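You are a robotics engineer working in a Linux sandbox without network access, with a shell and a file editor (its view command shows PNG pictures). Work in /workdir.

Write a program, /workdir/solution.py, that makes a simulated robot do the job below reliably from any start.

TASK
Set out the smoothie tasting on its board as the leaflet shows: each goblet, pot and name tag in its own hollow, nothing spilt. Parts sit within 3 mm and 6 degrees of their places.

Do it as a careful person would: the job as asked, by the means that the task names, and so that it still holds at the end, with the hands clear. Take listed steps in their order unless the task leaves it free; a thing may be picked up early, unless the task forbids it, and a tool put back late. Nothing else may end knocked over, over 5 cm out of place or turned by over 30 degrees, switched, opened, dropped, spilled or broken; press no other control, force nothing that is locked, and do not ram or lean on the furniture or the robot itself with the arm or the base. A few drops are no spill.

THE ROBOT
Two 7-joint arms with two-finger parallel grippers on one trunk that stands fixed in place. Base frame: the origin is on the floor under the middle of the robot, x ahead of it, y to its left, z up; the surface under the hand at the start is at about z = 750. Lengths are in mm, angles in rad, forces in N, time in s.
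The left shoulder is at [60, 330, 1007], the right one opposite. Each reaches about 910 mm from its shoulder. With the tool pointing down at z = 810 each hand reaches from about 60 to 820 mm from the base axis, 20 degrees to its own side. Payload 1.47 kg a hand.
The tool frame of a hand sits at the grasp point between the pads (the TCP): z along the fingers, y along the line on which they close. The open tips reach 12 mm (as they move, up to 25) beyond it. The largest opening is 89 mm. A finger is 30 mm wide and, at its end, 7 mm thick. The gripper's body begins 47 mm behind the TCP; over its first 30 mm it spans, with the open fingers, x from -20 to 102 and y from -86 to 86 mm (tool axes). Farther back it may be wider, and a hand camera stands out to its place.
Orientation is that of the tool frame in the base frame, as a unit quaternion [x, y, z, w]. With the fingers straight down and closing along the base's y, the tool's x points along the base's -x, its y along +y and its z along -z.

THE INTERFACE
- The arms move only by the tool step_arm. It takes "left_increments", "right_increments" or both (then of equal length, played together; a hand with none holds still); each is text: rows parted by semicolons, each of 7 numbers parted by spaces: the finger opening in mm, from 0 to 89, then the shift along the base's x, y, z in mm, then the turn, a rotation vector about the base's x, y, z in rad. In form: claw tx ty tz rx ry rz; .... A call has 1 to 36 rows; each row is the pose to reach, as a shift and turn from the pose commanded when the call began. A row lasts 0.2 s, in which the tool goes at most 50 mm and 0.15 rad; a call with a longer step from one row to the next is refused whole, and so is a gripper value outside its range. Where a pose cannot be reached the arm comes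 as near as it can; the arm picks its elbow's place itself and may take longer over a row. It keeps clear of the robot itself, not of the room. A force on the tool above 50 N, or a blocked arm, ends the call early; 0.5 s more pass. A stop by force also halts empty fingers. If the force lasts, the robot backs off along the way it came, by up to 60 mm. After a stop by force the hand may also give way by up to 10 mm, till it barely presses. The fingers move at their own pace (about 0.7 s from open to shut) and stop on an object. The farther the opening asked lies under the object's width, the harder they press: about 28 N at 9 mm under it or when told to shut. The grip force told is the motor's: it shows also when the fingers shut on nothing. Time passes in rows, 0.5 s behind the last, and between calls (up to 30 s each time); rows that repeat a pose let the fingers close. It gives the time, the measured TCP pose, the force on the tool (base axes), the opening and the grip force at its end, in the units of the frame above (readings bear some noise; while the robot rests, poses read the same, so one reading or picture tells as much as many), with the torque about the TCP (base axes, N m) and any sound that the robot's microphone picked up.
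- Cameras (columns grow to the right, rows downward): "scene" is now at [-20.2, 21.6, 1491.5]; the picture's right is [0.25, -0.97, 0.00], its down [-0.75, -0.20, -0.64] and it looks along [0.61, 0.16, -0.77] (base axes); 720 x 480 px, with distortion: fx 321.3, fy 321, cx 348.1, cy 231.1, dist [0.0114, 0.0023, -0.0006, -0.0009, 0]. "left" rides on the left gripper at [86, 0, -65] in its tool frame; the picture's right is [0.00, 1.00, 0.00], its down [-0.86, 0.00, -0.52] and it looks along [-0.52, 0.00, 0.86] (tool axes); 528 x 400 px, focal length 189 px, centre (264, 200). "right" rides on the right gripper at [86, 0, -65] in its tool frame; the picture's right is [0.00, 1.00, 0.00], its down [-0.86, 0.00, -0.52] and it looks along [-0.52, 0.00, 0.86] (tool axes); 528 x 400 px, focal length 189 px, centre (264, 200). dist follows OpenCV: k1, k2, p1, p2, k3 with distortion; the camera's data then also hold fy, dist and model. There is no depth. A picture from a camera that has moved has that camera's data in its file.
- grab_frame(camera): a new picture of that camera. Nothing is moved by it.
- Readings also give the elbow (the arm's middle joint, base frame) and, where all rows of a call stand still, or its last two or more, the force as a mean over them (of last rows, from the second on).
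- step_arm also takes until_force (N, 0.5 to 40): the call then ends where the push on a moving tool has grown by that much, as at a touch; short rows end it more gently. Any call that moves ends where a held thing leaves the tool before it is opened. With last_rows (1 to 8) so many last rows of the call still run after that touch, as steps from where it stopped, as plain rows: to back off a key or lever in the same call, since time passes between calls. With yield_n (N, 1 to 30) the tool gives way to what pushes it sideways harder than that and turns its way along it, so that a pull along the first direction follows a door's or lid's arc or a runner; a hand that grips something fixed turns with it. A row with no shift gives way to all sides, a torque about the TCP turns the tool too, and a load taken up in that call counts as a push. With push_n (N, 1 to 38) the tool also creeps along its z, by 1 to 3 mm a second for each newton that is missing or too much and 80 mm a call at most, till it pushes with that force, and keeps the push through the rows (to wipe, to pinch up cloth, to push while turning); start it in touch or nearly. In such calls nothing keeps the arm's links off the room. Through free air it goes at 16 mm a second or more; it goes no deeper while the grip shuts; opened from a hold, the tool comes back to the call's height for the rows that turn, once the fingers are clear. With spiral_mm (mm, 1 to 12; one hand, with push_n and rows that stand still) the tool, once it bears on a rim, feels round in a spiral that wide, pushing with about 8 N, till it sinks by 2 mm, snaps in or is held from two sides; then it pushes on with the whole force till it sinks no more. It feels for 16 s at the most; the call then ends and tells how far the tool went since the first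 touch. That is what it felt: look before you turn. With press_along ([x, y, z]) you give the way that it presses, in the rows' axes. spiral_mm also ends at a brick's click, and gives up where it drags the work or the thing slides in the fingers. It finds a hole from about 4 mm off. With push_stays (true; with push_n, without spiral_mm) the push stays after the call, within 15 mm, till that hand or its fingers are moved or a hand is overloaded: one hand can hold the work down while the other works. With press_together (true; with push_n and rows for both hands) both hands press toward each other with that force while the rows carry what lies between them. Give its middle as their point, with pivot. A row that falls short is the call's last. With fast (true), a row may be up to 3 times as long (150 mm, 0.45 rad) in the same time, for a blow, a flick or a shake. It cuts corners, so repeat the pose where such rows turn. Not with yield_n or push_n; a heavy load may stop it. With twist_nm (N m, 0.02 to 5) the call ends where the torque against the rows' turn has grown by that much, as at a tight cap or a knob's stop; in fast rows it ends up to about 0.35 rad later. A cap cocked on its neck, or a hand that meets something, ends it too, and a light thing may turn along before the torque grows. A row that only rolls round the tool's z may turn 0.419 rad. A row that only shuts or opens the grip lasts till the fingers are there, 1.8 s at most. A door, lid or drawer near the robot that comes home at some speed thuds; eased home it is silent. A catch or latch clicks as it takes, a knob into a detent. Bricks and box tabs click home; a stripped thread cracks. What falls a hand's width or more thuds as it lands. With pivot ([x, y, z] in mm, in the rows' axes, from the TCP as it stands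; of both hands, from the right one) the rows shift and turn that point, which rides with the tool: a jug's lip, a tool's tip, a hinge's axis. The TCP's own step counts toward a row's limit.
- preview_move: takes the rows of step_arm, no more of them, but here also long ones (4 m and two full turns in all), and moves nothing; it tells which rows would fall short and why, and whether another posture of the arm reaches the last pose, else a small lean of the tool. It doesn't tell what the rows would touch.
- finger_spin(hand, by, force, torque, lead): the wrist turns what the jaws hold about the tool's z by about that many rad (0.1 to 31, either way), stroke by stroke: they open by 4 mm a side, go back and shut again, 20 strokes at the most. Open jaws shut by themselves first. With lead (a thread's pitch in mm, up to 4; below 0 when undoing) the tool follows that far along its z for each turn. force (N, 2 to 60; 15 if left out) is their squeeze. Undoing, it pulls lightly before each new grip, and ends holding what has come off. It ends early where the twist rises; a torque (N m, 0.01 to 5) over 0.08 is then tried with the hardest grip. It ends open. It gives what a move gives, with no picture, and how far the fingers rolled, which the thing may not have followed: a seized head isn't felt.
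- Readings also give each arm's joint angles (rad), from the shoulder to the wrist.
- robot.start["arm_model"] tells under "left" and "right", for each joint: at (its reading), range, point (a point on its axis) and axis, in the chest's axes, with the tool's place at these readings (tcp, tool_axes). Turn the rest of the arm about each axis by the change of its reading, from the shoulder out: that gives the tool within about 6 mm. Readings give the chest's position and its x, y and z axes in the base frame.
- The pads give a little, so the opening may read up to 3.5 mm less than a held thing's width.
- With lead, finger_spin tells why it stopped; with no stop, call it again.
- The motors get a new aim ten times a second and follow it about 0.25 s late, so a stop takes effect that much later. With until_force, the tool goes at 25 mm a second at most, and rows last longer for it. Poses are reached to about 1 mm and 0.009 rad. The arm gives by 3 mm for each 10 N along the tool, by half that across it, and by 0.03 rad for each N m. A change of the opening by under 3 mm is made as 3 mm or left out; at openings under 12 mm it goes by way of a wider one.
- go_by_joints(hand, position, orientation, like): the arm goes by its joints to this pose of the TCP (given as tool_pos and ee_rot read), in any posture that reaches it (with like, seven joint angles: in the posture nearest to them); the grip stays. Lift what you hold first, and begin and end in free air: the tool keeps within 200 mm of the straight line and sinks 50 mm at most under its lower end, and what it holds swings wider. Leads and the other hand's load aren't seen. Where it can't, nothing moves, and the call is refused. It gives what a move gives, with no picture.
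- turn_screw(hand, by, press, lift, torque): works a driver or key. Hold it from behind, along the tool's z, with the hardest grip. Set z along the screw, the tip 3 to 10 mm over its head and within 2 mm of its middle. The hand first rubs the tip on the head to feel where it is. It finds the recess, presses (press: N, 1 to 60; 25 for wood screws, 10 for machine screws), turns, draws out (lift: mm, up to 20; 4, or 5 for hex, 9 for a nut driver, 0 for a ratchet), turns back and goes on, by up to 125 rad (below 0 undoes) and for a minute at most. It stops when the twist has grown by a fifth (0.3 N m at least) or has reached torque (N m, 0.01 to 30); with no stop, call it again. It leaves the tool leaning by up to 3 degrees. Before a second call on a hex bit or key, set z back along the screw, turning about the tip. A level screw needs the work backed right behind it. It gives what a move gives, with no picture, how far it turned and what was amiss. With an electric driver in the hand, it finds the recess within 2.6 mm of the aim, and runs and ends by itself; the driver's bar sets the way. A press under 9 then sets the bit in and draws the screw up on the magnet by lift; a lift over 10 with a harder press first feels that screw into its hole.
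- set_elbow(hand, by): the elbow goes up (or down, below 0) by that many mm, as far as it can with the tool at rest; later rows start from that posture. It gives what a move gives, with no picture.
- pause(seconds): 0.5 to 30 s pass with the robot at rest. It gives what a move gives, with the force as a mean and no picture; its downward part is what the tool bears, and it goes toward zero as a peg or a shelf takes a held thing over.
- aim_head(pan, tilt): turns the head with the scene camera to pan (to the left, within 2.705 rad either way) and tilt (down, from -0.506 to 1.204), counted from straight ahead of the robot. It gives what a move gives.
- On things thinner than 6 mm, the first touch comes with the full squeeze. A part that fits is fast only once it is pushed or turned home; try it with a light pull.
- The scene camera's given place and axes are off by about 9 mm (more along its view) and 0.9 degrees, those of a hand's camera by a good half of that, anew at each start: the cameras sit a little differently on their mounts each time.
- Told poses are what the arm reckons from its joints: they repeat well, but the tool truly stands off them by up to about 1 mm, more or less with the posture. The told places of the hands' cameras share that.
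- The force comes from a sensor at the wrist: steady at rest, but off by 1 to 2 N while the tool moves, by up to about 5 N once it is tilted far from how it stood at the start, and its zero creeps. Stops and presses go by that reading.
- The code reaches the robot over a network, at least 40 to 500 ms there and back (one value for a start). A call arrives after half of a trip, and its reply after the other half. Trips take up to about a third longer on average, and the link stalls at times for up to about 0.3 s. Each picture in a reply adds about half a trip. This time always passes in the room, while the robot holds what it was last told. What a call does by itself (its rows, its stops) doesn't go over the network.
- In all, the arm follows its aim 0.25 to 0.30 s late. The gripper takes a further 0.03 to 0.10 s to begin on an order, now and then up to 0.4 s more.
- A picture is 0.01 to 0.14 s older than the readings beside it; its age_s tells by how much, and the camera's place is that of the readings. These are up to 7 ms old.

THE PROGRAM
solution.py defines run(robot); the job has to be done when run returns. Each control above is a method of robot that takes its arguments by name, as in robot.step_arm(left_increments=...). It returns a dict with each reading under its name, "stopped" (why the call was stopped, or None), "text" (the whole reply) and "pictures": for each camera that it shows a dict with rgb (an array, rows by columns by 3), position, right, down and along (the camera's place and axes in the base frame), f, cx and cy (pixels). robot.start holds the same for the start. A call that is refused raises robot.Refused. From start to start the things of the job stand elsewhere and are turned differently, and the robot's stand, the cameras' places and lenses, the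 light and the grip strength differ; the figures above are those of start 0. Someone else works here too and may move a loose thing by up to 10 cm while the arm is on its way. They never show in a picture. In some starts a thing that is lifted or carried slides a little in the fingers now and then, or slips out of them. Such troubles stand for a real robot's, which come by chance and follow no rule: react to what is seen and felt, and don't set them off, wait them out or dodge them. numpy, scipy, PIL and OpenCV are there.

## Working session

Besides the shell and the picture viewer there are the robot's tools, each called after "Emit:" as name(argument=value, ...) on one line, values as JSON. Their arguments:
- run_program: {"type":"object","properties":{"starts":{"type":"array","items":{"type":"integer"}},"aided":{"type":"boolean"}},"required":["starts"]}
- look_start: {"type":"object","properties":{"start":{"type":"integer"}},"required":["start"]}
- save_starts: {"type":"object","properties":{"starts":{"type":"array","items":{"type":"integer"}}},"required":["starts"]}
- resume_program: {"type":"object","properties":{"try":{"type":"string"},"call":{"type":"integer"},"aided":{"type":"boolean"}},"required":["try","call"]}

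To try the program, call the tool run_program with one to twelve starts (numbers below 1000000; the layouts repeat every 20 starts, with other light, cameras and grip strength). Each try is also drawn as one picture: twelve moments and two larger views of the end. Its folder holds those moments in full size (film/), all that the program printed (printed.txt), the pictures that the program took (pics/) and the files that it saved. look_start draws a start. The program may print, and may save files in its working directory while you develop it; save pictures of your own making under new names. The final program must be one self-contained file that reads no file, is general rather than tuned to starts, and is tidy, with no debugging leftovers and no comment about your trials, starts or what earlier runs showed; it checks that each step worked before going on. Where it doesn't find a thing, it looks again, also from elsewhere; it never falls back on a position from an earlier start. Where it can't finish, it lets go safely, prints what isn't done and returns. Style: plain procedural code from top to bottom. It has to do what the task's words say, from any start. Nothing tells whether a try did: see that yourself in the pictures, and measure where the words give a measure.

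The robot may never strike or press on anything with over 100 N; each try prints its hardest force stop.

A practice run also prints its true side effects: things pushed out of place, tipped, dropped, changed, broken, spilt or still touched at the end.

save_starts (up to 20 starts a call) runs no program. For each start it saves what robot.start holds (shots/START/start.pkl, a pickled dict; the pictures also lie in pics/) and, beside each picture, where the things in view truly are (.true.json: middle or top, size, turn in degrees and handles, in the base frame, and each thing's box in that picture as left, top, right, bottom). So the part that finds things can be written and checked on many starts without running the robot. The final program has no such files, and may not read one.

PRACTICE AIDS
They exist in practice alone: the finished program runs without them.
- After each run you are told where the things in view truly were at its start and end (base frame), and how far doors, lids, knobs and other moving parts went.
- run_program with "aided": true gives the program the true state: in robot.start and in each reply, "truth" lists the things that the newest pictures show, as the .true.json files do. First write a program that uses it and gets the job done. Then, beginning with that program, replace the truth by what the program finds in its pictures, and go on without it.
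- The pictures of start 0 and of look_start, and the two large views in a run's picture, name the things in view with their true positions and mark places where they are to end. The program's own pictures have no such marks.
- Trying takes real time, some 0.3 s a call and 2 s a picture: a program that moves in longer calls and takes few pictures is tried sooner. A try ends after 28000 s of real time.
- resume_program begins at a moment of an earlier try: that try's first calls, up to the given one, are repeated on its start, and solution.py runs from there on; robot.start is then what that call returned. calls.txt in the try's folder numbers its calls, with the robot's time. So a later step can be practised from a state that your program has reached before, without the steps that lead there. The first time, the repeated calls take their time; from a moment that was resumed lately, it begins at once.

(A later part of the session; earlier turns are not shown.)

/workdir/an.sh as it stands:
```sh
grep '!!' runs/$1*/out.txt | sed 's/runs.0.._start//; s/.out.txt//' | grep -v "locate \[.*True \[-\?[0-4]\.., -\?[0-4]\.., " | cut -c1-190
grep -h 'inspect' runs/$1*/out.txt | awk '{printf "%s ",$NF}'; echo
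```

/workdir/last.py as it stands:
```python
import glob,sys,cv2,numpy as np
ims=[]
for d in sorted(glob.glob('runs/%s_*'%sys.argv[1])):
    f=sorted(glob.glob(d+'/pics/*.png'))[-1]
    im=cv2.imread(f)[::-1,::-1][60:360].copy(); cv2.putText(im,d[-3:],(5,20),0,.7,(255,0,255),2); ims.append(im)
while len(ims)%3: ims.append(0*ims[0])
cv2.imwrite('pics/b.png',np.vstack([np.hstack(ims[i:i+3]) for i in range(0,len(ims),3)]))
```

Emit:
run_program(starts=[220,223,226,229,231,234,237,238], aided=true)

```text
start 220: the program ran to its end; ended at 720 s after 434 calls; force stops 0; side effects: none; picture: runs/022_start220/film.png
truly, at the start (base frame, mm): tasting board middle [496.0, 219.0, 761.0], turned -90.0 degrees; red-stemmed goblet middle [664.0, 544.0, 806.0], turned -90.0 degrees; date pot middle [574.0, -109.0, 769.0], turned -90.0 degrees; date name tag middle [670.0, -16.0, 776.0], turned -90.0 degrees; blue-stemmed goblet middle [549.0, 454.0, 806.0], turned -90.0 degrees; sesame pot middle [702.0, -109.0, 769.0], turned -90.0 degrees; sesame name tag middle [508.0, -16.0, 776.0], turned -90.0 degrees; green-stemmed goblet middle [664.0, 454.0, 806.0], turned -90.0 degrees; mango pot middle [510.0, -109.0, 769.0], turned -90.0 degrees; mango name tag middle [616.0, -16.0, 776.0], turned -90.0 degrees; yellow-stemmed goblet middle [549.0, 544.0, 806.0], turned -90.0 degrees; berry pot middle [638.0, -109.0, 769.0], turned -90.0 degrees; berry name tag middle [562.0, -16.0, 776.0], turned -90.0 degrees; goblet tray middle [606.0, 499.0, 756.0], turned -90.0 degrees; garnish tray middle [606.0, -61.0, 757.0], turned -90.0 degrees; smoothie tasting leaflet middle [856.0, 219.0, 883.0], turned -90.0 degrees
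truly, at the end (base frame, mm): tasting board middle [496.0, 219.0, 761.0], turned -90.0 degrees; red-stemmed goblet middle [546.0, 323.0, 815.0], turned -90.0 degrees; date pot middle [480.0, 324.0, 778.0], turned -91.0 degrees; date name tag middle [432.0, 324.0, 785.0], turned -90.0 degrees; blue-stemmed goblet middle [545.0, 254.0, 815.0], turned -89.0 degrees; sesame pot middle [480.0, 254.0, 778.0], turned -90.0 degrees; sesame name tag middle [431.0, 254.0, 785.0], turned -90.0 degrees; green-stemmed goblet middle [546.0, 184.0, 815.0], turned -90.0 degrees; mango pot middle [480.0, 184.0, 778.0], turned -90.0 degrees; mango name tag middle [432.0, 184.0, 785.0], turned -90.0 degrees; yellow-stemmed goblet middle [546.0, 114.0, 815.0], turned -90.0 degrees; berry pot middle [480.0, 114.0, 778.0], turned -89.0 degrees; berry name tag middle [432.0, 114.0, 785.0], turned -90.0 degrees; goblet tray middle [606.0, 499.0, 756.0], turned -90.0 degrees
The tasting is set out.

start 223: the program ran to its end; ended at 629 s after 441 calls; force stops 0; side effects: none; picture: runs/022_start223/film.png
truly, at the start (base frame, mm): tasting board middle [496.0, 69.0, 761.0], turned -90.0 degrees; red-stemmed goblet middle [664.0, 394.0, 806.0], turned -90.0 degrees; date pot middle [574.0, -259.0, 769.0], turned -90.0 degrees; date name tag middle [670.0, -166.0, 776.0], turned -90.0 degrees; blue-stemmed goblet middle [549.0, 304.0, 806.0], turned -90.0 degrees; sesame pot middle [702.0, -259.0, 769.0], turned -90.0 degrees; sesame name tag middle [508.0, -166.0, 776.0], turned -90.0 degrees; green-stemmed goblet middle [664.0, 304.0, 806.0], turned -90.0 degrees; mango pot middle [510.0, -259.0, 769.0], turned -90.0 degrees; mango name tag middle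 [616.0, -166.0, 776.0], turned -90.0 degrees; yellow-stemmed goblet middle [549.0, 394.0, 806.0], turned -90.0 degrees; berry pot middle [638.0, -259.0, 769.0], turned -90.0 degrees; berry name tag middle [562.0, -166.0, 776.0], turned -90.0 degrees; garnish tray middle [606.0, -211.0, 757.0], turned -90.0 degrees; goblet tray middle [606.0, 349.0, 756.0], turned -90.0 degrees; smoothie tasting leaflet middle [856.0, 69.0, 883.0], turned -90.0 degrees
truly, at the end (base frame, mm): tasting board middle [496.0, 69.0, 761.0], turned -90.0 degrees; red-stemmed goblet middle [546.0, 174.0, 815.0], turned -90.0 degrees; date pot middle [479.0, 173.0, 778.0], turned -87.0 degrees; date name tag middle [432.0, 174.0, 785.0], turned -90.0 degrees; blue-stemmed goblet middle [546.0, 103.0, 815.0], turned -83.0 degrees; sesame pot middle [480.0, 104.0, 778.0], turned -90.0 degrees; sesame name tag middle [432.0, 104.0, 785.0], turned -90.0 degrees; green-stemmed goblet middle [546.0, 34.0, 815.0], turned -87.0 degrees; mango pot middle [480.0, 34.0, 778.0], turned -89.0 degrees; mango name tag middle [432.0, 34.0, 785.0], turned -90.0 degrees; yellow-stemmed goblet middle [546.0, -37.0, 815.0], turned -90.0 degrees; berry pot middle [480.0, -36.0, 778.0], turned -90.0 degrees; berry name tag middle [432.0, -36.0, 785.0], turned -90.0 degrees; goblet tray middle [606.0, 349.0, 756.0], turned -90.0 degrees
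The tasting is set out.

start 226: the program ran to its end; ended at 578 s after 445 calls; force stops 0; side effects: none; picture: runs/022_start226/film.png
truly, at the start (base frame, mm): tasting board middle [546.0, 169.0, 761.0], turned -90.0 degrees; red-stemmed goblet middle [714.0, 494.0, 806.0], turned -90.0 degrees; date pot middle [624.0, -159.0, 769.0], turned -90.0 degrees; date name tag middle [720.0, -66.0, 776.0], turned -90.0 degrees; blue-stemmed goblet middle [599.0, 404.0, 806.0], turned -90.0 degrees; sesame pot middle [752.0, -159.0, 769.0], turned -90.0 degrees; sesame name tag middle [558.0, -66.0, 776.0], turned -90.0 degrees; green-stemmed goblet middle [714.0, 404.0, 806.0], turned -90.0 degrees; mango pot middle [560.0, -159.0, 769.0], turned -90.0 degrees; mango name tag middle [666.0, -66.0, 776.0], turned -90.0 degrees; yellow-stemmed goblet middle [599.0, 494.0, 806.0], turned -90.0 degrees; berry pot middle [688.0, -159.0, 769.0], turned -90.0 degrees; berry name tag middle [612.0, -66.0, 776.0], turned -90.0 degrees; garnish tray middle [656.0, -111.0, 757.0], turned -90.0 degrees
truly, at the end (base frame, mm): tasting board middle [546.0, 169.0, 761.0], turned -90.0 degrees; red-stemmed goblet middle [595.0, 274.0, 815.0], turned -90.0 degrees; date pot middle [530.0, 274.0, 778.0], turned -91.0 degrees; date name tag middle [482.0, 275.0, 785.0], turned -90.0 degrees; blue-stemmed goblet middle [596.0, 204.0, 815.0], turned -89.0 degrees; sesame pot middle [530.0, 204.0, 778.0], turned -90.0 degrees; sesame name tag middle [482.0, 204.0, 785.0], turned -90.0 degrees; green-stemmed goblet middle [597.0, 134.0, 815.0], turned -90.0 degrees; mango pot middle [530.0, 134.0, 778.0], turned -90.0 degrees; mango name tag middle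 [482.0, 134.0, 785.0], turned -90.0 degrees; yellow-stemmed goblet middle [597.0, 64.0, 815.0], turned -90.0 degrees; berry pot middle [531.0, 64.0, 778.0], turned -89.0 degrees; berry name tag middle [482.0, 65.0, 785.0], turned -90.0 degrees; goblet tray middle [656.0, 449.0, 756.0], turned -90.0 degrees
The tasting is set out.

start 229: the program ran to its end; ended at 671 s after 421 calls; force stops 0; side effects: none; picture: runs/022_start229/film.png
truly, at the start (base frame, mm): tasting board middle [446.0, 69.0, 761.0], turned -90.0 degrees; red-stemmed goblet middle [614.0, 394.0, 806.0], turned -90.0 degrees; date pot middle [524.0, -259.0, 769.0], turned -90.0 degrees; date name tag middle [620.0, -166.0, 776.0], turned -90.0 degrees; blue-stemmed goblet middle [499.0, 304.0, 806.0], turned -90.0 degrees; sesame pot middle [652.0, -259.0, 769.0], turned -90.0 degrees; sesame name tag middle [458.0, -166.0, 776.0], turned -90.0 degrees; green-stemmed goblet middle [614.0, 304.0, 806.0], turned -90.0 degrees; mango pot middle [460.0, -259.0, 769.0], turned -90.0 degrees; mango name tag middle [566.0, -166.0, 776.0], turned -90.0 degrees; yellow-stemmed goblet middle [499.0, 394.0, 806.0], turned -90.0 degrees; berry pot middle [588.0, -259.0, 769.0], turned -90.0 degrees; berry name tag middle [512.0, -166.0, 776.0], turned -90.0 degrees; garnish tray middle [556.0, -211.0, 757.0], turned -90.0 degrees; goblet tray middle [556.0, 349.0, 756.0], turned -90.0 degrees; smoothie tasting leaflet middle [806.0, 69.0, 883.0], turned -90.0 degrees
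truly, at the end (base frame, mm): tasting board middle [446.0, 69.0, 761.0], turned -90.0 degrees; red-stemmed goblet middle [496.0, 174.0, 815.0], turned -90.0 degrees; date pot middle [430.0, 174.0, 778.0], turned -89.0 degrees; date name tag middle [382.0, 174.0, 785.0], turned -90.0 degrees; blue-stemmed goblet middle [497.0, 104.0, 815.0], turned -87.0 degrees; sesame pot middle [429.0, 104.0, 778.0], turned -87.0 degrees; sesame name tag middle [382.0, 104.0, 785.0], turned -90.0 degrees; green-stemmed goblet middle [497.0, 34.0, 815.0], turned -90.0 degrees; mango pot middle [430.0, 34.0, 778.0], turned -90.0 degrees; mango name tag middle [381.0, 35.0, 785.0], turned -90.0 degrees; yellow-stemmed goblet middle [496.0, -37.0, 815.0], turned -90.0 degrees; berry pot middle [430.0, -36.0, 778.0], turned -88.0 degrees; berry name tag middle [382.0, -37.0, 785.0], turned -90.0 degrees; goblet tray middle [556.0, 349.0, 756.0], turned -90.0 degrees; garnish tray middle [556.0, -211.0, 757.0], turned -90.0 degrees
The tasting is set out.

start 231: the program ran to its end; ended at 602 s after 429 calls; force stops 0; side effects: none; picture: runs/022_start231/film.png
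truly, at the start (base frame, mm): tasting board middle [446.0, 169.0, 761.0], turned -90.0 degrees; red-stemmed goblet middle [614.0, 494.0, 806.0], turned -90.0 degrees; date pot middle [524.0, -159.0, 769.0], turned -90.0 degrees; date name tag middle [620.0, -66.0, 776.0], turned -90.0 degrees; blue-stemmed goblet middle [499.0, 404.0, 806.0], turned -90.0 degrees; sesame pot middle [652.0, -159.0, 769.0], turned -90.0 degrees; sesame name tag middle [458.0, -66.0, 776.0], turned -90.0 degrees; green-stemmed goblet middle [614.0, 404.0, 806.0], turned -90.0 degrees; mango pot middle [460.0, -159.0, 769.0], turned -90.0 degrees; mango name tag middle [566.0, -66.0, 776.0], turned -90.0 degrees; yellow-stemmed goblet middle [499.0, 494.0, 806.0], turned -90.0 degrees; berry pot middle [588.0, -159.0, 769.0], turned -90.0 degrees; berry name tag middle [512.0, -66.0, 776.0], turned -90.0 degrees; garnish tray middle [556.0, -111.0, 757.0], turned -90.0 degrees; smoothie tasting leaflet middle [806.0, 169.0, 883.0], turned -90.0 degrees; goblet tray middle [556.0, 449.0, 756.0], turned -90.0 degrees
truly, at the end (base frame, mm): tasting board middle [446.0, 169.0, 761.0], turned -90.0 degrees; red-stemmed goblet middle [496.0, 274.0, 815.0], turned -90.0 degrees; date pot middle [431.0, 274.0, 778.0], turned -91.0 degrees; date name tag middle [382.0, 274.0, 785.0], turned -90.0 degrees; blue-stemmed goblet middle [496.0, 204.0, 815.0], turned -90.0 degrees; sesame pot middle [429.0, 203.0, 778.0], turned -89.0 degrees; sesame name tag middle [382.0, 203.0, 785.0], turned -90.0 degrees; green-stemmed goblet middle [495.0, 134.0, 815.0], turned -90.0 degrees; mango pot middle [430.0, 133.0, 778.0], turned -89.0 degrees; mango name tag middle [382.0, 133.0, 785.0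], turned -90.0 degrees; yellow-stemmed goblet middle [496.0, 63.0, 815.0], turned -90.0 degrees; berry pot middle [431.0, 64.0, 778.0], turned -88.0 degrees; berry name tag middle [382.0, 64.0, 785.0], turned -90.0 degrees; goblet tray middle [556.0, 449.0, 756.0], turned -90.0 degrees
The tasting is set out.

start 234: the program ran to its end; ended at 624 s after 435 calls; force stops 0; side effects: none; picture: runs/022_start234/film.png
truly, at the start (base frame, mm): tasting board middle [539.0, 114.0, 761.0], turned -89.0 degrees; red-stemmed goblet middle [714.0, 444.0, 806.0], turned -90.0 degrees; date pot middle [624.0, -209.0, 769.0], turned -90.0 degrees; date name tag middle [720.0, -116.0, 776.0], turned -90.0 degrees; blue-stemmed goblet middle [599.0, 354.0, 806.0], turned -90.0 degrees; sesame pot middle [752.0, -209.0, 769.0], turned -90.0 degrees; sesame name tag middle [558.0, -116.0, 776.0], turned -90.0 degrees; green-stemmed goblet middle [714.0, 354.0, 806.0], turned -90.0 degrees; mango pot middle [560.0, -209.0, 769.0], turned -90.0 degrees; mango name tag middle [666.0, -116.0, 776.0], turned -90.0 degrees; yellow-stemmed goblet middle [599.0, 444.0, 806.0], turned -90.0 degrees; berry pot middle [688.0, -209.0, 769.0], turned -90.0 degrees; berry name tag middle [612.0, -116.0, 776.0], turned -90.0 degrees; garnish tray middle [656.0, -161.0, 757.0], turned -90.0 degrees
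truly, at the end (base frame, mm): tasting board middle [539.0, 114.0, 761.0], turned -89.0 degrees; red-stemmed goblet middle [587.0, 220.0, 815.0], turned -88.0 degrees; date pot middle [522.0, 219.0, 778.0], turned -88.0 degrees; date name tag middle [473.0, 217.0, 785.0], turned -88.0 degrees; blue-stemmed goblet middle [588.0, 151.0, 815.0], turned -88.0 degrees; sesame pot middle [522.0, 148.0, 778.0], turned -87.0 degrees; sesame name tag middle [475.0, 148.0, 785.0], turned -88.0 degrees; green-stemmed goblet middle [590.0, 79.0, 815.0], turned -88.0 degrees; mango pot middle [525.0, 78.0, 778.0], turned -88.0 degrees; mango name tag middle [476.0, 78.0, 785.0], turned -88.0 degrees; yellow-stemmed goblet middle [592.0, 10.0, 815.0], turned -88.0 degrees; berry pot middle [526.0, 9.0, 778.0], turned -86.0 degrees; berry name tag middle [478.0, 7.0, 785.0], turned -88.0 degrees; goblet tray middle [656.0, 399.0, 756.0], turned -90.0 degrees
The tasting is set out.

start 237: the program ran to its end; ended at 584 s after 425 calls; force stops 0; side effects: none; picture: runs/022_start237/film.png
truly, at the start (base frame, mm): tasting board middle [496.0, 69.0, 761.0], turned -90.0 degrees; red-stemmed goblet middle [664.0, 394.0, 806.0], turned -90.0 degrees; date pot middle [574.0, -259.0, 769.0], turned -90.0 degrees; date name tag middle [670.0, -166.0, 776.0], turned -90.0 degrees; blue-stemmed goblet middle [549.0, 304.0, 806.0], turned -90.0 degrees; sesame pot middle [702.0, -259.0, 769.0], turned -90.0 degrees; sesame name tag middle [508.0, -166.0, 776.0], turned -90.0 degrees; green-stemmed goblet middle [664.0, 304.0, 806.0], turned -90.0 degrees; mango pot middle [510.0, -259.0, 769.0], turned -90.0 degrees; mango name tag middle [616.0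, -166.0, 776.0], turned -90.0 degrees; yellow-stemmed goblet middle [549.0, 394.0, 806.0], turned -90.0 degrees; berry pot middle [638.0, -259.0, 769.0], turned -90.0 degrees; berry name tag middle [562.0, -166.0, 776.0], turned -90.0 degrees; garnish tray middle [606.0, -211.0, 757.0], turned -90.0 degrees; goblet tray middle [606.0, 349.0, 756.0], turned -90.0 degrees
truly, at the end (base frame, mm): tasting board middle [496.0, 69.0, 761.0], turned -90.0 degrees; red-stemmed goblet middle [546.0, 174.0, 815.0], turned -90.0 degrees; date pot middle [480.0, 174.0, 778.0], turned -90.0 degrees; date name tag middle [432.0, 174.0, 785.0], turned -90.0 degrees; blue-stemmed goblet middle [546.0, 103.0, 815.0], turned -90.0 degrees; sesame pot middle [480.0, 104.0, 778.0], turned -90.0 degrees; sesame name tag middle [432.0, 104.0, 785.0], turned -90.0 degrees; green-stemmed goblet middle [546.0, 33.0, 815.0], turned -90.0 degrees; mango pot middle [481.0, 34.0, 778.0], turned -89.0 degrees; mango name tag middle [432.0, 34.0, 785.0], turned -90.0 degrees; yellow-stemmed goblet middle [546.0, -36.0, 815.0], turned -90.0 degrees; berry pot middle [480.0, -36.0, 778.0], turned -88.0 degrees; berry name tag middle [432.0, -36.0, 785.0], turned -91.0 degrees; goblet tray middle [606.0, 349.0, 756.0], turned -90.0 degrees
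The tasting is set out.

start 238: the program ran to its end; ended at 619 s after 423 calls; force stops 0; side effects: none; picture: runs/022_start238/film.png
truly, at the start (base frame, mm): tasting board middle [430.0, 120.0, 761.0], turned -92.0 degrees; red-stemmed goblet middle [614.0, 444.0, 806.0], turned -90.0 degrees; date pot middle [524.0, -209.0, 769.0], turned -90.0 degrees; date name tag middle [620.0, -116.0, 776.0], turned -90.0 degrees; blue-stemmed goblet middle [499.0, 354.0, 806.0], turned -90.0 degrees; sesame pot middle [652.0, -209.0, 769.0], turned -90.0 degrees; sesame name tag middle [458.0, -116.0, 776.0], turned -90.0 degrees; green-stemmed goblet middle [614.0, 354.0, 806.0], turned -90.0 degrees; mango pot middle [460.0, -209.0, 769.0], turned -90.0 degrees; mango name tag middle [566.0, -116.0, 776.0], turned -90.0 degrees; yellow-stemmed goblet middle [499.0, 444.0, 806.0], turned -90.0 degrees; berry pot middle [588.0, -209.0, 769.0], turned -90.0 degrees; berry name tag middle [512.0, -116.0, 776.0], turned -90.0 degrees; goblet tray middle [556.0, 399.0, 756.0], turned -90.0 degrees; garnish tray middle [556.0, -161.0, 757.0], turned -90.0 degrees; smoothie tasting leaflet middle [806.0, 119.0, 883.0], turned -90.0 degrees
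truly, at the end (base frame, mm): tasting board middle [430.0, 120.0, 761.0], turned -92.0 degrees; red-stemmed goblet middle [483.0, 224.0, 815.0], turned -91.0 degrees; date pot middle [417.0, 226.0, 778.0], turned -91.0 degrees; date name tag middle [369.0, 227.0, 785.0], turned -92.0 degrees; blue-stemmed goblet middle [481.0, 153.0, 815.0], turned -91.0 degrees; sesame pot middle [415.0, 157.0, 778.0], turned -91.0 degrees; sesame name tag middle [367.0, 157.0, 785.0], turned -91.0 degrees; green-stemmed goblet middle [479.0, 84.0, 815.0], turned -91.0 degrees; mango pot middle [413.0, 86.0, 778.0], turned -91.0 degrees; mango name tag middle [365.0, 88.0, 785.0], turned -92.0 degrees; yellow-stemmed goblet middle [476.0, 13.0, 815.0], turned -91.0 degrees; berry pot middle [411.0, 16.0, 778.0], turned -92.0 degrees; berry name tag middle [363.0, 17.0, 785.0], turned -91.0 degrees; goblet tray middle [556.0, 399.0, 756.0], turned -90.0 degrees
The tasting is set out.
```

```bash
cd /workdir; sh an.sh 022 | grep -v "put back\|!! inspect"; python3 last.py 022
```

```text
220:58 t104 !! MOVED blue-stemmed goblet [546.0, 253.0, 937.0] -> [546.0, 254.0, 835.0] -90.0 0 ['set_out', 'line_up']
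220:65 t119 !! STOP ['set_out', 'put_back'] stopped in row 15 (left hand): the force on the tool changed by as much as was asked; the commanded pose now lies on the row's line, as far along 
220:151 t257 !! MOVED date pot [479.0, 324.0, 836.0] -> [480.0, 324.0, 797.0] -90.0 0 ['set_out', 'line_up']
220:158 t273 !! STOP ['set_out', 'put_back'] stopped in row 15 (left hand): the force on the tool changed by as much as was asked; the commanded pose now lies on the row's line, as far along
220:242 t410 !! MOVED berry pot [479.0, 114.0, 838.0] -> [479.0, 114.0, 798.0] -89.0 1 ['set_out', 'line_up']
220:249 t424 !! STOP ['set_out', 'put_back'] stopped in row 15 (right hand): the force on the tool changed by as much as was asked; the commanded pose now lies on the row's line, as far alon
220:294 t499 !! MOVED date name tag [431.0, 323.0, 846.0] -> [431.0, 324.0, 805.0] -91.0 0 ['set_out', 'line_up']
220:301 t515 !! STOP ['set_out', 'put_back'] stopped in row 16 (left hand): the force on the tool changed by as much as was asked; the commanded pose now lies on the row's line, as far along
220:389 t654 !! MOVED berry name tag [432.0, 115.0, 846.0] -> [431.0, 115.0, 805.0] -90.0 0 ['set_out', 'line_up']
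220:400 t671 !! STOP ['set_out', 'put_back'] stopped in row 15 (left hand): the force on the tool changed by as much as was asked; the commanded pose now lies on the row's line, as far along
223:58 t94 !! MOVED blue-stemmed goblet [547.0, 103.0, 937.0] -> [545.0, 103.0, 836.0] -90.0 0 ['set_out', 'line_up']
223:69 t111 !! STOP ['set_out', 'put_back'] stopped in row 14 (left hand): the force on the tool changed by as much as was asked; the commanded pose now lies on the row's line, as far along 
223:155 t232 !! MOVED date pot [480.0, 174.0, 836.0] -> [480.0, 174.0, 798.0] -90.0 0 ['set_out', 'line_up']
223:166 t249 !! STOP ['set_out', 'put_back'] stopped in row 16 (right hand): the force on the tool changed by as much as was asked; the commanded pose now lies on the row's line, as far alon
223:193 t287 !! MOVED date pot [480.0, 174.0, 781.0] -> [479.0, 173.0, 778.0] -87.0 0 ['set_out', 'let_go']
223:256 t369 !! MOVED berry pot [480.0, -36.0, 837.0] -> [479.0, -36.0, 798.0] -90.0 0 ['set_out', 'line_up']
223:265 t384 !! STOP ['set_out', 'put_back'] stopped in row 14 (right hand): the force on the tool changed by as much as was asked; the commanded pose now lies on the row's line, as far alon
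223:307 t442 !! MOVED date name tag [431.0, 173.0, 845.0] -> [431.0, 174.0, 806.0] -91.0 0 ['set_out', 'line_up']
223:314 t457 !! STOP ['set_out', 'put_back'] stopped in row 15 (right hand): the force on the tool changed by as much as was asked; the commanded pose now lies on the row's line, as far alon
223:402 t576 !! MOVED berry name tag [432.0, -36.0, 841.0] -> [431.0, -37.0, 804.0] -90.0 1 ['set_out', 'line_up']
223:411 t589 !! STOP ['set_out', 'put_back'] stopped in row 15 (right hand): the force on the tool changed by as much as was asked; the commanded pose now lies on the row's line, as far alon
226:62 t89 !! MOVED blue-stemmed goblet [596.0, 203.0, 936.0] -> [596.0, 205.0, 836.0] -90.0 0 ['set_out', 'line_up']
226:73 t104 !! STOP ['set_out', 'put_back'] stopped in row 15 (left hand): the force on the tool changed by as much as was asked; the commanded pose now lies on the row's line, as far along 
226:161 t219 !! MOVED date pot [528.0, 275.0, 837.0] -> [528.0, 274.0, 798.0] -90.0 0 ['set_out', 'line_up']
226:172 t234 !! STOP ['set_out', 'put_back'] stopped in row 15 (left hand): the force on the tool changed by as much as was asked; the commanded pose now lies on the row's line, as far along
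226:266 t348 !! MOVED berry pot [530.0, 65.0, 837.0] -> [530.0, 63.0, 798.0] -90.0 0 ['set_out', 'line_up']
226:275 t362 !! STOP ['set_out', 'put_back'] stopped in row 16 (right hand): the force on the tool changed by as much as was asked; the commanded pose now lies on the row's line, as far alon
226:317 t415 !! MOVED date name tag [483.0, 274.0, 846.0] -> [482.0, 274.0, 805.0] -91.0 0 ['set_out', 'line_up']
226:324 t429 !! STOP ['set_out', 'put_back'] stopped in row 16 (right hand): the force on the tool changed by as much as was asked; the commanded pose now lies on the row's line, as far alon
226:406 t530 !! MOVED berry name tag [481.0, 65.0, 846.0] -> [482.0, 64.0, 806.0] -90.0 0 ['set_out', 'line_up']
226:413 t541 !! STOP ['set_out', 'put_back'] stopped in row 15 (right hand): the force on the tool changed by as much as was asked; the commanded pose now lies on the row's line, as far alon
229:58 t101 !! MOVED blue-stemmed goblet [496.0, 105.0, 937.0] -> [496.0, 104.0, 835.0] -90.0 0 ['set_out', 'line_up']
229:67 t118 !! STOP ['set_out', 'put_back'] stopped in row 15 (left hand): the force on the tool changed by as much as was asked; the commanded pose now lies on the row's line, as far along 
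229:149 t249 !! MOVED date pot [430.0, 175.0, 837.0] -> [429.0, 173.0, 799.0] -90.0 0 ['set_out', 'line_up']
229:158 t266 !! STOP ['set_out', 'put_back'] stopped in row 15 (right hand): the force on the tool changed by as much as was asked; the commanded pose now lies on the row's line, as far alon
229:240 t392 !! MOVED berry pot [428.0, -35.0, 837.0] -> [430.0, -37.0, 798.0] -90.0 0 ['set_out', 'line_up']
229:249 t408 !! STOP ['set_out', 'put_back'] stopped in row 16 (right hand): the force on the tool changed by as much as was asked; the commanded pose now lies on the row's line, as far alon
229:289 t471 !! MOVED date name tag [383.0, 174.0, 847.0] -> [382.0, 173.0, 805.0] -90.0 0 ['set_out', 'line_up']
229:298 t486 !! STOP ['set_out', 'put_back'] stopped in row 4 (right hand): the force on the tool changed by as much as was asked; the commanded pose now lies on the row's line, as far along
229:384 t613 !! MOVED berry name tag [382.0, -36.0, 846.0] -> [382.0, -36.0, 805.0] -90.0 0 ['set_out', 'line_up']
229:391 t626 !! STOP ['set_out', 'put_back'] stopped in row 15 (right hand): the force on the tool changed by as much as was asked; the commanded pose now lies on the row's line, as far alon
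231:60 t89 !! MOVED blue-stemmed goblet [496.0, 204.0, 938.0] -> [496.0, 205.0, 836.0] -90.0 0 ['set_out', 'line_up']
231:69 t104 !! STOP ['set_out', 'put_back'] stopped in row 15 (left hand): the force on the tool changed by as much as was asked; the commanded pose now lies on the row's line, as far along 
231:155 t226 !! MOVED date pot [430.0, 274.0, 837.0] -> [430.0, 273.0, 799.0] -90.0 0 ['set_out', 'line_up']
231:162 t240 !! STOP ['set_out', 'put_back'] stopped in row 16 (left hand): the force on the tool changed by as much as was asked; the commanded pose now lies on the row's line, as far along
231:246 t353 !! MOVED berry pot [429.0, 65.0, 837.0] -> [429.0, 64.0, 797.0] -90.0 0 ['set_out', 'line_up']
231:255 t368 !! STOP ['set_out', 'put_back'] stopped in row 15 (right hand): the force on the tool changed by as much as was asked; the commanded pose now lies on the row's line, as far alon
231:297 t425 !! MOVED date name tag [384.0, 275.0, 843.0] -> [382.0, 274.0, 806.0] -90.0 1 ['set_out', 'line_up']
231:308 t442 !! STOP ['set_out', 'put_back'] stopped in row 12 (right hand): the force on the tool changed by as much as was asked; the commanded pose now lies on the row's line, as far alon
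231:392 t550 !! MOVED berry name tag [382.0, 64.0, 847.0] -> [382.0, 64.0, 805.0] -90.0 1 ['set_out', 'line_up']
231:399 t562 !! STOP ['set_out', 'put_back'] stopped in row 15 (right hand): the force on the tool changed by as much as was asked; the commanded pose now lies on the row's line, as far alon
234:60 t92 !! MOVED blue-stemmed goblet [589.0, 150.0, 938.0] -> [588.0, 150.0, 835.0] -88.0 0 ['set_out', 'line_up']
234:67 t106 !! STOP ['set_out', 'put_back'] stopped in row 15 (left hand): the force on the tool changed by as much as was asked; the commanded pose now lies on the row's line, as far along 
234:153 t230 !! MOVED date pot [521.0, 219.0, 837.0] -> [520.0, 219.0, 798.0] -89.0 1 ['set_out', 'line_up']
234:160 t244 !! STOP ['set_out', 'put_back'] stopped in row 15 (right hand): the force on the tool changed by as much as was asked; the commanded pose now lies on the row's line, as far alon
234:244 t360 !! MOVED berry pot [527.0, 8.0, 838.0] -> [526.0, 8.0, 798.0] -87.0 1 ['set_out', 'line_up']
234:251 t373 !! STOP ['set_out', 'put_back'] stopped in row 15 (right hand): the force on the tool changed by as much as was asked; the commanded pose now lies on the row's line, as far alon
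234:260 t387 !! MOVED berry pot [688.0, -209.0, 769.0] -> [629.0, -208.0, 769.0] -88.0 0 ['set_out', 'pick']
234:261 t387 !! locate ['pick', 'stayed'] ('pot', 'yellow') False None [0.0]
234:261 t387 !! failed pick 61.6
234:299 t437 !! MOVED date name tag [474.0, 217.0, 846.0] -> [472.0, 217.0, 805.0] -88.0 0 ['set_out', 'line_up']
234:310 t455 !! STOP ['set_out', 'put_back'] stopped in row 16 (right hand): the force on the tool changed by as much as was asked; the commanded pose now lies on the row's line, as far alon
234:396 t570 !! MOVED berry name tag [479.0, 7.0, 844.0] -> [477.0, 7.0, 805.0] -88.0 0 ['set_out', 'line_up']
234:405 t584 !! STOP ['set_out', 'put_back'] stopped in row 14 (right hand): the force on the tool changed by as much as was asked; the commanded pose now lies on the row's line, as far alon
237:60 t88 !! MOVED blue-stemmed goblet [546.0, 104.0, 938.0] -> [545.0, 103.0, 836.0] -90.0 0 ['set_out', 'line_up']
237:69 t102 !! STOP ['set_out', 'put_back'] stopped in row 15 (left hand): the force on the tool changed by as much as was asked; the commanded pose now lies on the row's line, as far along 
237:157 t217 !! MOVED date pot [480.0, 174.0, 837.0] -> [480.0, 174.0, 799.0] -90.0 0 ['set_out', 'line_up']
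237:164 t231 !! STOP ['set_out', 'put_back'] stopped in row 15 (right hand): the force on the tool changed by as much as was asked; the commanded pose now lies on the row's line, as far alon
237:250 t344 !! MOVED berry pot [480.0, -36.0, 839.0] -> [480.0, -36.0, 799.0] -88.0 0 ['set_out', 'line_up']
237:257 t356 !! STOP ['set_out', 'put_back'] stopped in row 15 (right hand): the force on the tool changed by as much as was asked; the commanded pose now lies on the row's line, as far alon
237:297 t411 !! MOVED date name tag [433.0, 174.0, 847.0] -> [432.0, 174.0, 805.0] -91.0 0 ['set_out', 'line_up']
237:304 t425 !! STOP ['set_out', 'put_back'] stopped in row 16 (right hand): the force on the tool changed by as much as was asked; the commanded pose now lies on the row's line, as far alon
237:386 t532 !! MOVED berry name tag [432.0, -35.0, 847.0] -> [432.0, -37.0, 805.0] -90.0 0 ['set_out', 'line_up']
237:395 t545 !! STOP ['set_out', 'put_back'] stopped in row 16 (right hand): the force on the tool changed by as much as was asked; the commanded pose now lies on the row's line, as far alon
238:58 t92 !! MOVED blue-stemmed goblet [481.0, 154.0, 939.0] -> [480.0, 154.0, 835.0] -92.0 0 ['set_out', 'line_up']
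238:65 t105 !! STOP ['set_out', 'put_back'] stopped in row 15 (left hand): the force on the tool changed by as much as was asked; the commanded pose now lies on the row's line, as far along 
238:151 t228 !! MOVED date pot [416.0, 227.0, 837.0] -> [417.0, 226.0, 798.0] -91.0 0 ['set_out', 'line_up']
238:158 t243 !! STOP ['set_out', 'put_back'] stopped in row 15 (right hand): the force on the tool changed by as much as was asked; the commanded pose now lies on the row's line, as far alon
238:244 t361 !! MOVED berry pot [410.0, 16.0, 837.0] -> [410.0, 15.0, 798.0] -92.0 0 ['set_out', 'line_up']
238:253 t375 !! STOP ['set_out', 'put_back'] stopped in row 15 (right hand): the force on the tool changed by as much as was asked; the commanded pose now lies on the row's line, as far alon
238:293 t434 !! MOVED date name tag [369.0, 227.0, 848.0] -> [368.0, 227.0, 805.0] -91.0 0 ['set_out', 'line_up']
238:300 t448 !! STOP ['set_out', 'put_back'] stopped in row 15 (right hand): the force on the tool changed by as much as was asked; the commanded pose now lies on the row's line, as far alon
238:386 t566 !! MOVED berry name tag [363.0, 18.0, 847.0] -> [363.0, 17.0, 805.0] -92.0 0 ['set_out', 'line_up']
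238:393 t578 !! STOP ['set_out', 'put_back'] stopped in row 15 (right hand): the force on the tool changed by as much as was asked; the commanded pose now lies on the row's line, as far alon
1.5 2.1 1.9 2.2 2.0 2.0 2.7 [1.42] 3.4 [1.5] [1.41] 3.6 [1.41] 3.6 [1.5] [1.35] 3.7 3.8 2.2 3.7 2.2 2.6 2.3 2.7 2.4 2.3 2.6 2.4 1.9 2.3 1.1 1.6 2.6 2.4 2.8 2.4 1.2 1.3 1.4 1.5 1.5 1.6 2.5 0.8 0.9 0.9 0.8 1.2 1.1 0.9 1.5 1.5 1.5 1.4 
```

View /workdir/pics/b.png

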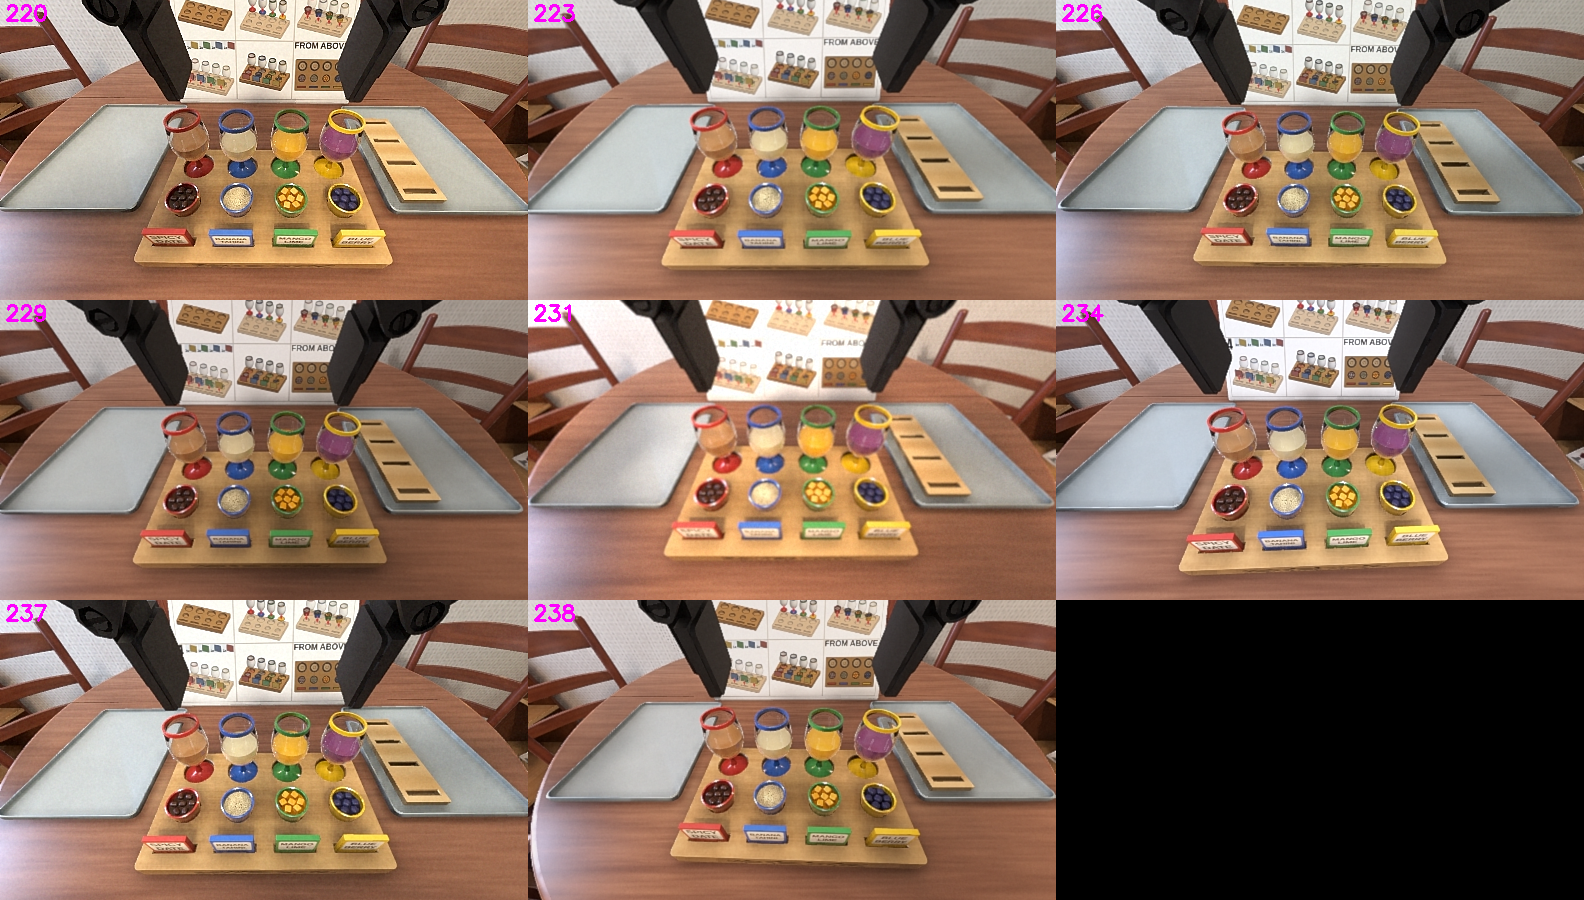

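```bash
cd /workdir; awk '$1>=280 && $1<=325' runs/022_start229/out.txt | cut -c1-200; echo; awk '$1>=170 && $1<=198' runs/022_start223/out.txt | cut -c1-200; echo; grep -n '!! inspect' runs/022*/out.txt | grep -c . ; grep 'inspect' runs/022_start226/out.txt | cut -c1-250; grep cal runs/022_start226/out.txt | head -3; sed -n 296,300p runs/022_start229/calls.txt | cut -c1-250
```

```text
280 t454    locate ['pick', 'stayed'] ('tag', 'red') True [0.6, -0.5, 0.2] [1.56]
282 t456    locate ['pick', 'stayed'] ('tag', 'red') True [0.6, -0.4, 0.2] [1.55]
284 t459    locate ['pick', 'stayed'] ('tag', 'red') True [0.4, -0.4, 0.3] [1.53]
287 t469    forced fail
288 t469    held  rel hollow [0.2, -0.0, 61.7] turn [-0.1, 0.4, -0.3] err [-0.5, 0.1, -0.3] 0 q 0.97 w 46.0 F [-0.3, 0.0, -0.5]
289 t471 !! MOVED date name tag [383.0, 174.0, 847.0] -> [382.0, 173.0, 805.0] -90.0 0 ['set_out', 'line_up']
290 t471    held  rel hollow [-0.2, -0.8, 19.9] turn [-0.1, -0.1, 0.3] err [-0.1, 0.4, -0.1] 0 q 0.99 w 46.0 F [-0.3, 0.1, -0.1]
292 t473    held  rel hollow [0.1, 0.3, 20.0] turn [-0.2, -0.1, -0.2] err [1.0, 0.4, 0.0] 0 q 0.99 w 46.0 F [-0.3, 0.0, -0.4]
298 t486 !! STOP ['set_out', 'put_back'] stopped in row 4 (right hand): the force on the tool changed by as much as was asked; the commanded pose now lies on the row's line, as far along as t
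300 t489 !! put back
304 t495 !! inspect [('tag', 'red'), ('tag', 'blue'), ('tag', 'green'), ('tag', 'yellow')] 2.4
304 t495    plan ('right', 0, 0, 66)
306 t497    locate ['scan'] ('tag', 'red') True [0.8, -0.6, 0.0] [1.54]
306 t497    plan ('right', 0, 0, 66)
308 t500    locate ['pick', 'stayed'] ('tag', 'red') True [0.7, -0.5, 0.1] [1.59]
310 t502    locate ['pick', 'stayed'] ('tag', 'red') True [0.7, -0.4, 0.1] [1.57]
312 t505    locate ['pick', 'stayed'] ('tag', 'red') True [0.9, -0.5, 0.6] [1.6]
316 t515    held  rel hollow [0.1, 0.2, 60.9] turn [0.3, -0.3, 0.0] err [0.2, 0.2, -0.1] 0 q 0.98 w 46.0 F [-0.3, -0.3, -0.4]
318 t517    held  rel hollow [0.3, -0.3, 20.7] turn [-0.1, 0.2, 0.1] err [0.5, 0.8, -0.2] 0 q 0.99 w 46.0 F [-0.2, -0.1, -0.3]
319 t521    touch True above home -0.5 [-0.1, 0.1, -0.1]
320 t521    held sunk rel hollow [-0.2, 0.1, -0.5] turn [-0.2, 0.3, -0.1] err [-0.1, 0.2, -0.5] 0 q 0.99 w 46.0 F [-0.1, 0.1, -0.1]
323 t524    locate ['stayed'] ('tag', 'red') True [0.5, -0.4, 0.2] [1.27]
323 t524 == ok ('tag', 'red') [0.0, 0.0, 0.0] (0, -90.0)
323 t524    plan ('right', 0, 0, 66)

172 t258 !! locate ['inspect'] ('goblet', 'yellow') True [3.3, -1.4, 0.7] [1.42]
172 t258 !! inspect [('pot', 'red'), ('pot', 'blue'), ('pot', 'green'), ('pot', 'yellow'), ('tag', 'red'), ('tag', 'blue'), ('tag', 'green'), ('tag', 'yellow')] 3.4
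172 t258    plan ('right', 0, 0, 61.5)
174 t261    locate ['scan'] ('pot', 'red') True [2.2, -1.3, 0.0] [1.42]
174 t261    plan ('right', 0, 0, 61.5)
176 t265    locate ['pick', 'stayed'] ('pot', 'red') True [1.4, -0.9, 0.7] [1.54]
178 t266    locate ['pick', 'stayed'] ('pot', 'red') True [1.4, -0.7, 0.6] [1.56]
180 t269    locate ['pick', 'stayed'] ('pot', 'red') True [1.5, -0.7, 1.1] [1.51]
184 t278    held  rel hollow [0.5, -0.2, 63.0] turn [0.1, -0.3, -0.1] err [1.3, -0.3, -0.0] 0 q 0.83 w 40.8 F [-0.6, 0.1, -0.6]
186 t279    held  rel hollow [-0.2, -0.6, 19.9] turn [-0.0, -0.1, -0.0] err [-0.3, 0.4, -1.1] 0 q 0.72 w 40.8 F [-0.8, 0.4, -0.3]
188 t281    held  rel hollow [0.1, 0.8, 20.2] turn [0.0, 0.4, -0.1] err [0.1, -0.2, -0.8] 1 q 0.72 w 40.8 F [-0.2, 0.5, -0.4]
190 t282    held  rel hollow [-0.2, -0.7, 20.1] turn [-0.0, -0.1, -0.1] err [-0.4, -0.7, 0.0] 0 q 0.75 w 40.8 F [-0.7, 0.4, -0.3]
191 t285    touch True above home 1.9 [-0.7, -0.2, 0.5]
192 t285    held sunk rel hollow [0.3, -0.2, 1.8] turn [-0.0, -0.1, -0.1] err [0.2, -0.2, -1.2] 0 q 0.68 w 40.8 F [-0.7, -0.2, 0.5]
193 t287 !! MOVED date pot [480.0, 174.0, 781.0] -> [479.0, 173.0, 778.0] -87.0 0 ['set_out', 'let_go']
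195 t288    locate ['stayed'] ('pot', 'red') True [2.3, -0.7, 0.1] [1.42]
195 t288 == ok ('pot', 'red') [-1.0, -1.0, 0.0] (0, -87.0)
195 t288    plan ('right', 0, 0, 61.5)

40
79 t111 !! inspect [('goblet', 'blue'), ('goblet', 'green'), ('goblet', 'yellow'), ('pot', 'red'), ('pot', 'blue'), ('pot', 'green'), ('pot', 'yellow'), ('tag', 'red'), ('tag', 'blue'), ('tag', 'green'), ('tag', 'yellow')] 2.2
178 t243 !! inspect [('pot', 'red'), ('pot', 'blue'), ('pot', 'green'), ('pot', 'yellow'), ('tag', 'red'), ('tag', 'blue'), ('tag', 'green'), ('tag', 'yellow')] 3.7
281 t369 !! inspect [('pot', 'yellow'), ('tag', 'red'), ('tag', 'blue'), ('tag', 'green'), ('tag', 'yellow')] 2.2
330 t436 !! inspect [('tag', 'red'), ('tag', 'blue'), ('tag', 'green'), ('tag', 'yellow')] 2.6
419 t548 !! inspect [('tag', 'yellow')] 2.3
444 t575    inspect [] 2.7
10 t16    cal right [-0.1, 2.5, -7.4, -0.1, 0.2, -0.3] [546.7, 169.2, 773.4]
21 t34    cal left [-2.1, 0.7, 1.3, -0.2, -0.1, 0.3] [546.2, 169.4, 774.5]
296 482.9 s step_arm
297 484.6 s step_arm
298 486.3 s step_arm
299 487.7 s step_arm
300 489.1 s step_arm
```

```bash
cd /workdir; cp core.py solution.py; cp core.py core_v5.py; python3 -m pyflakes solution.py 2>/dev/null; grep -n 'truth\|open(\|pickle\|sleep\|pause' solution.py; awk '{ if (length($0)>125) print NR, length($0) }' solution.py; md5sum solution.py
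```

```text
612 126
717 127
37a2f7c3f7635a02f419a0c39a3d0058  solution.py
```

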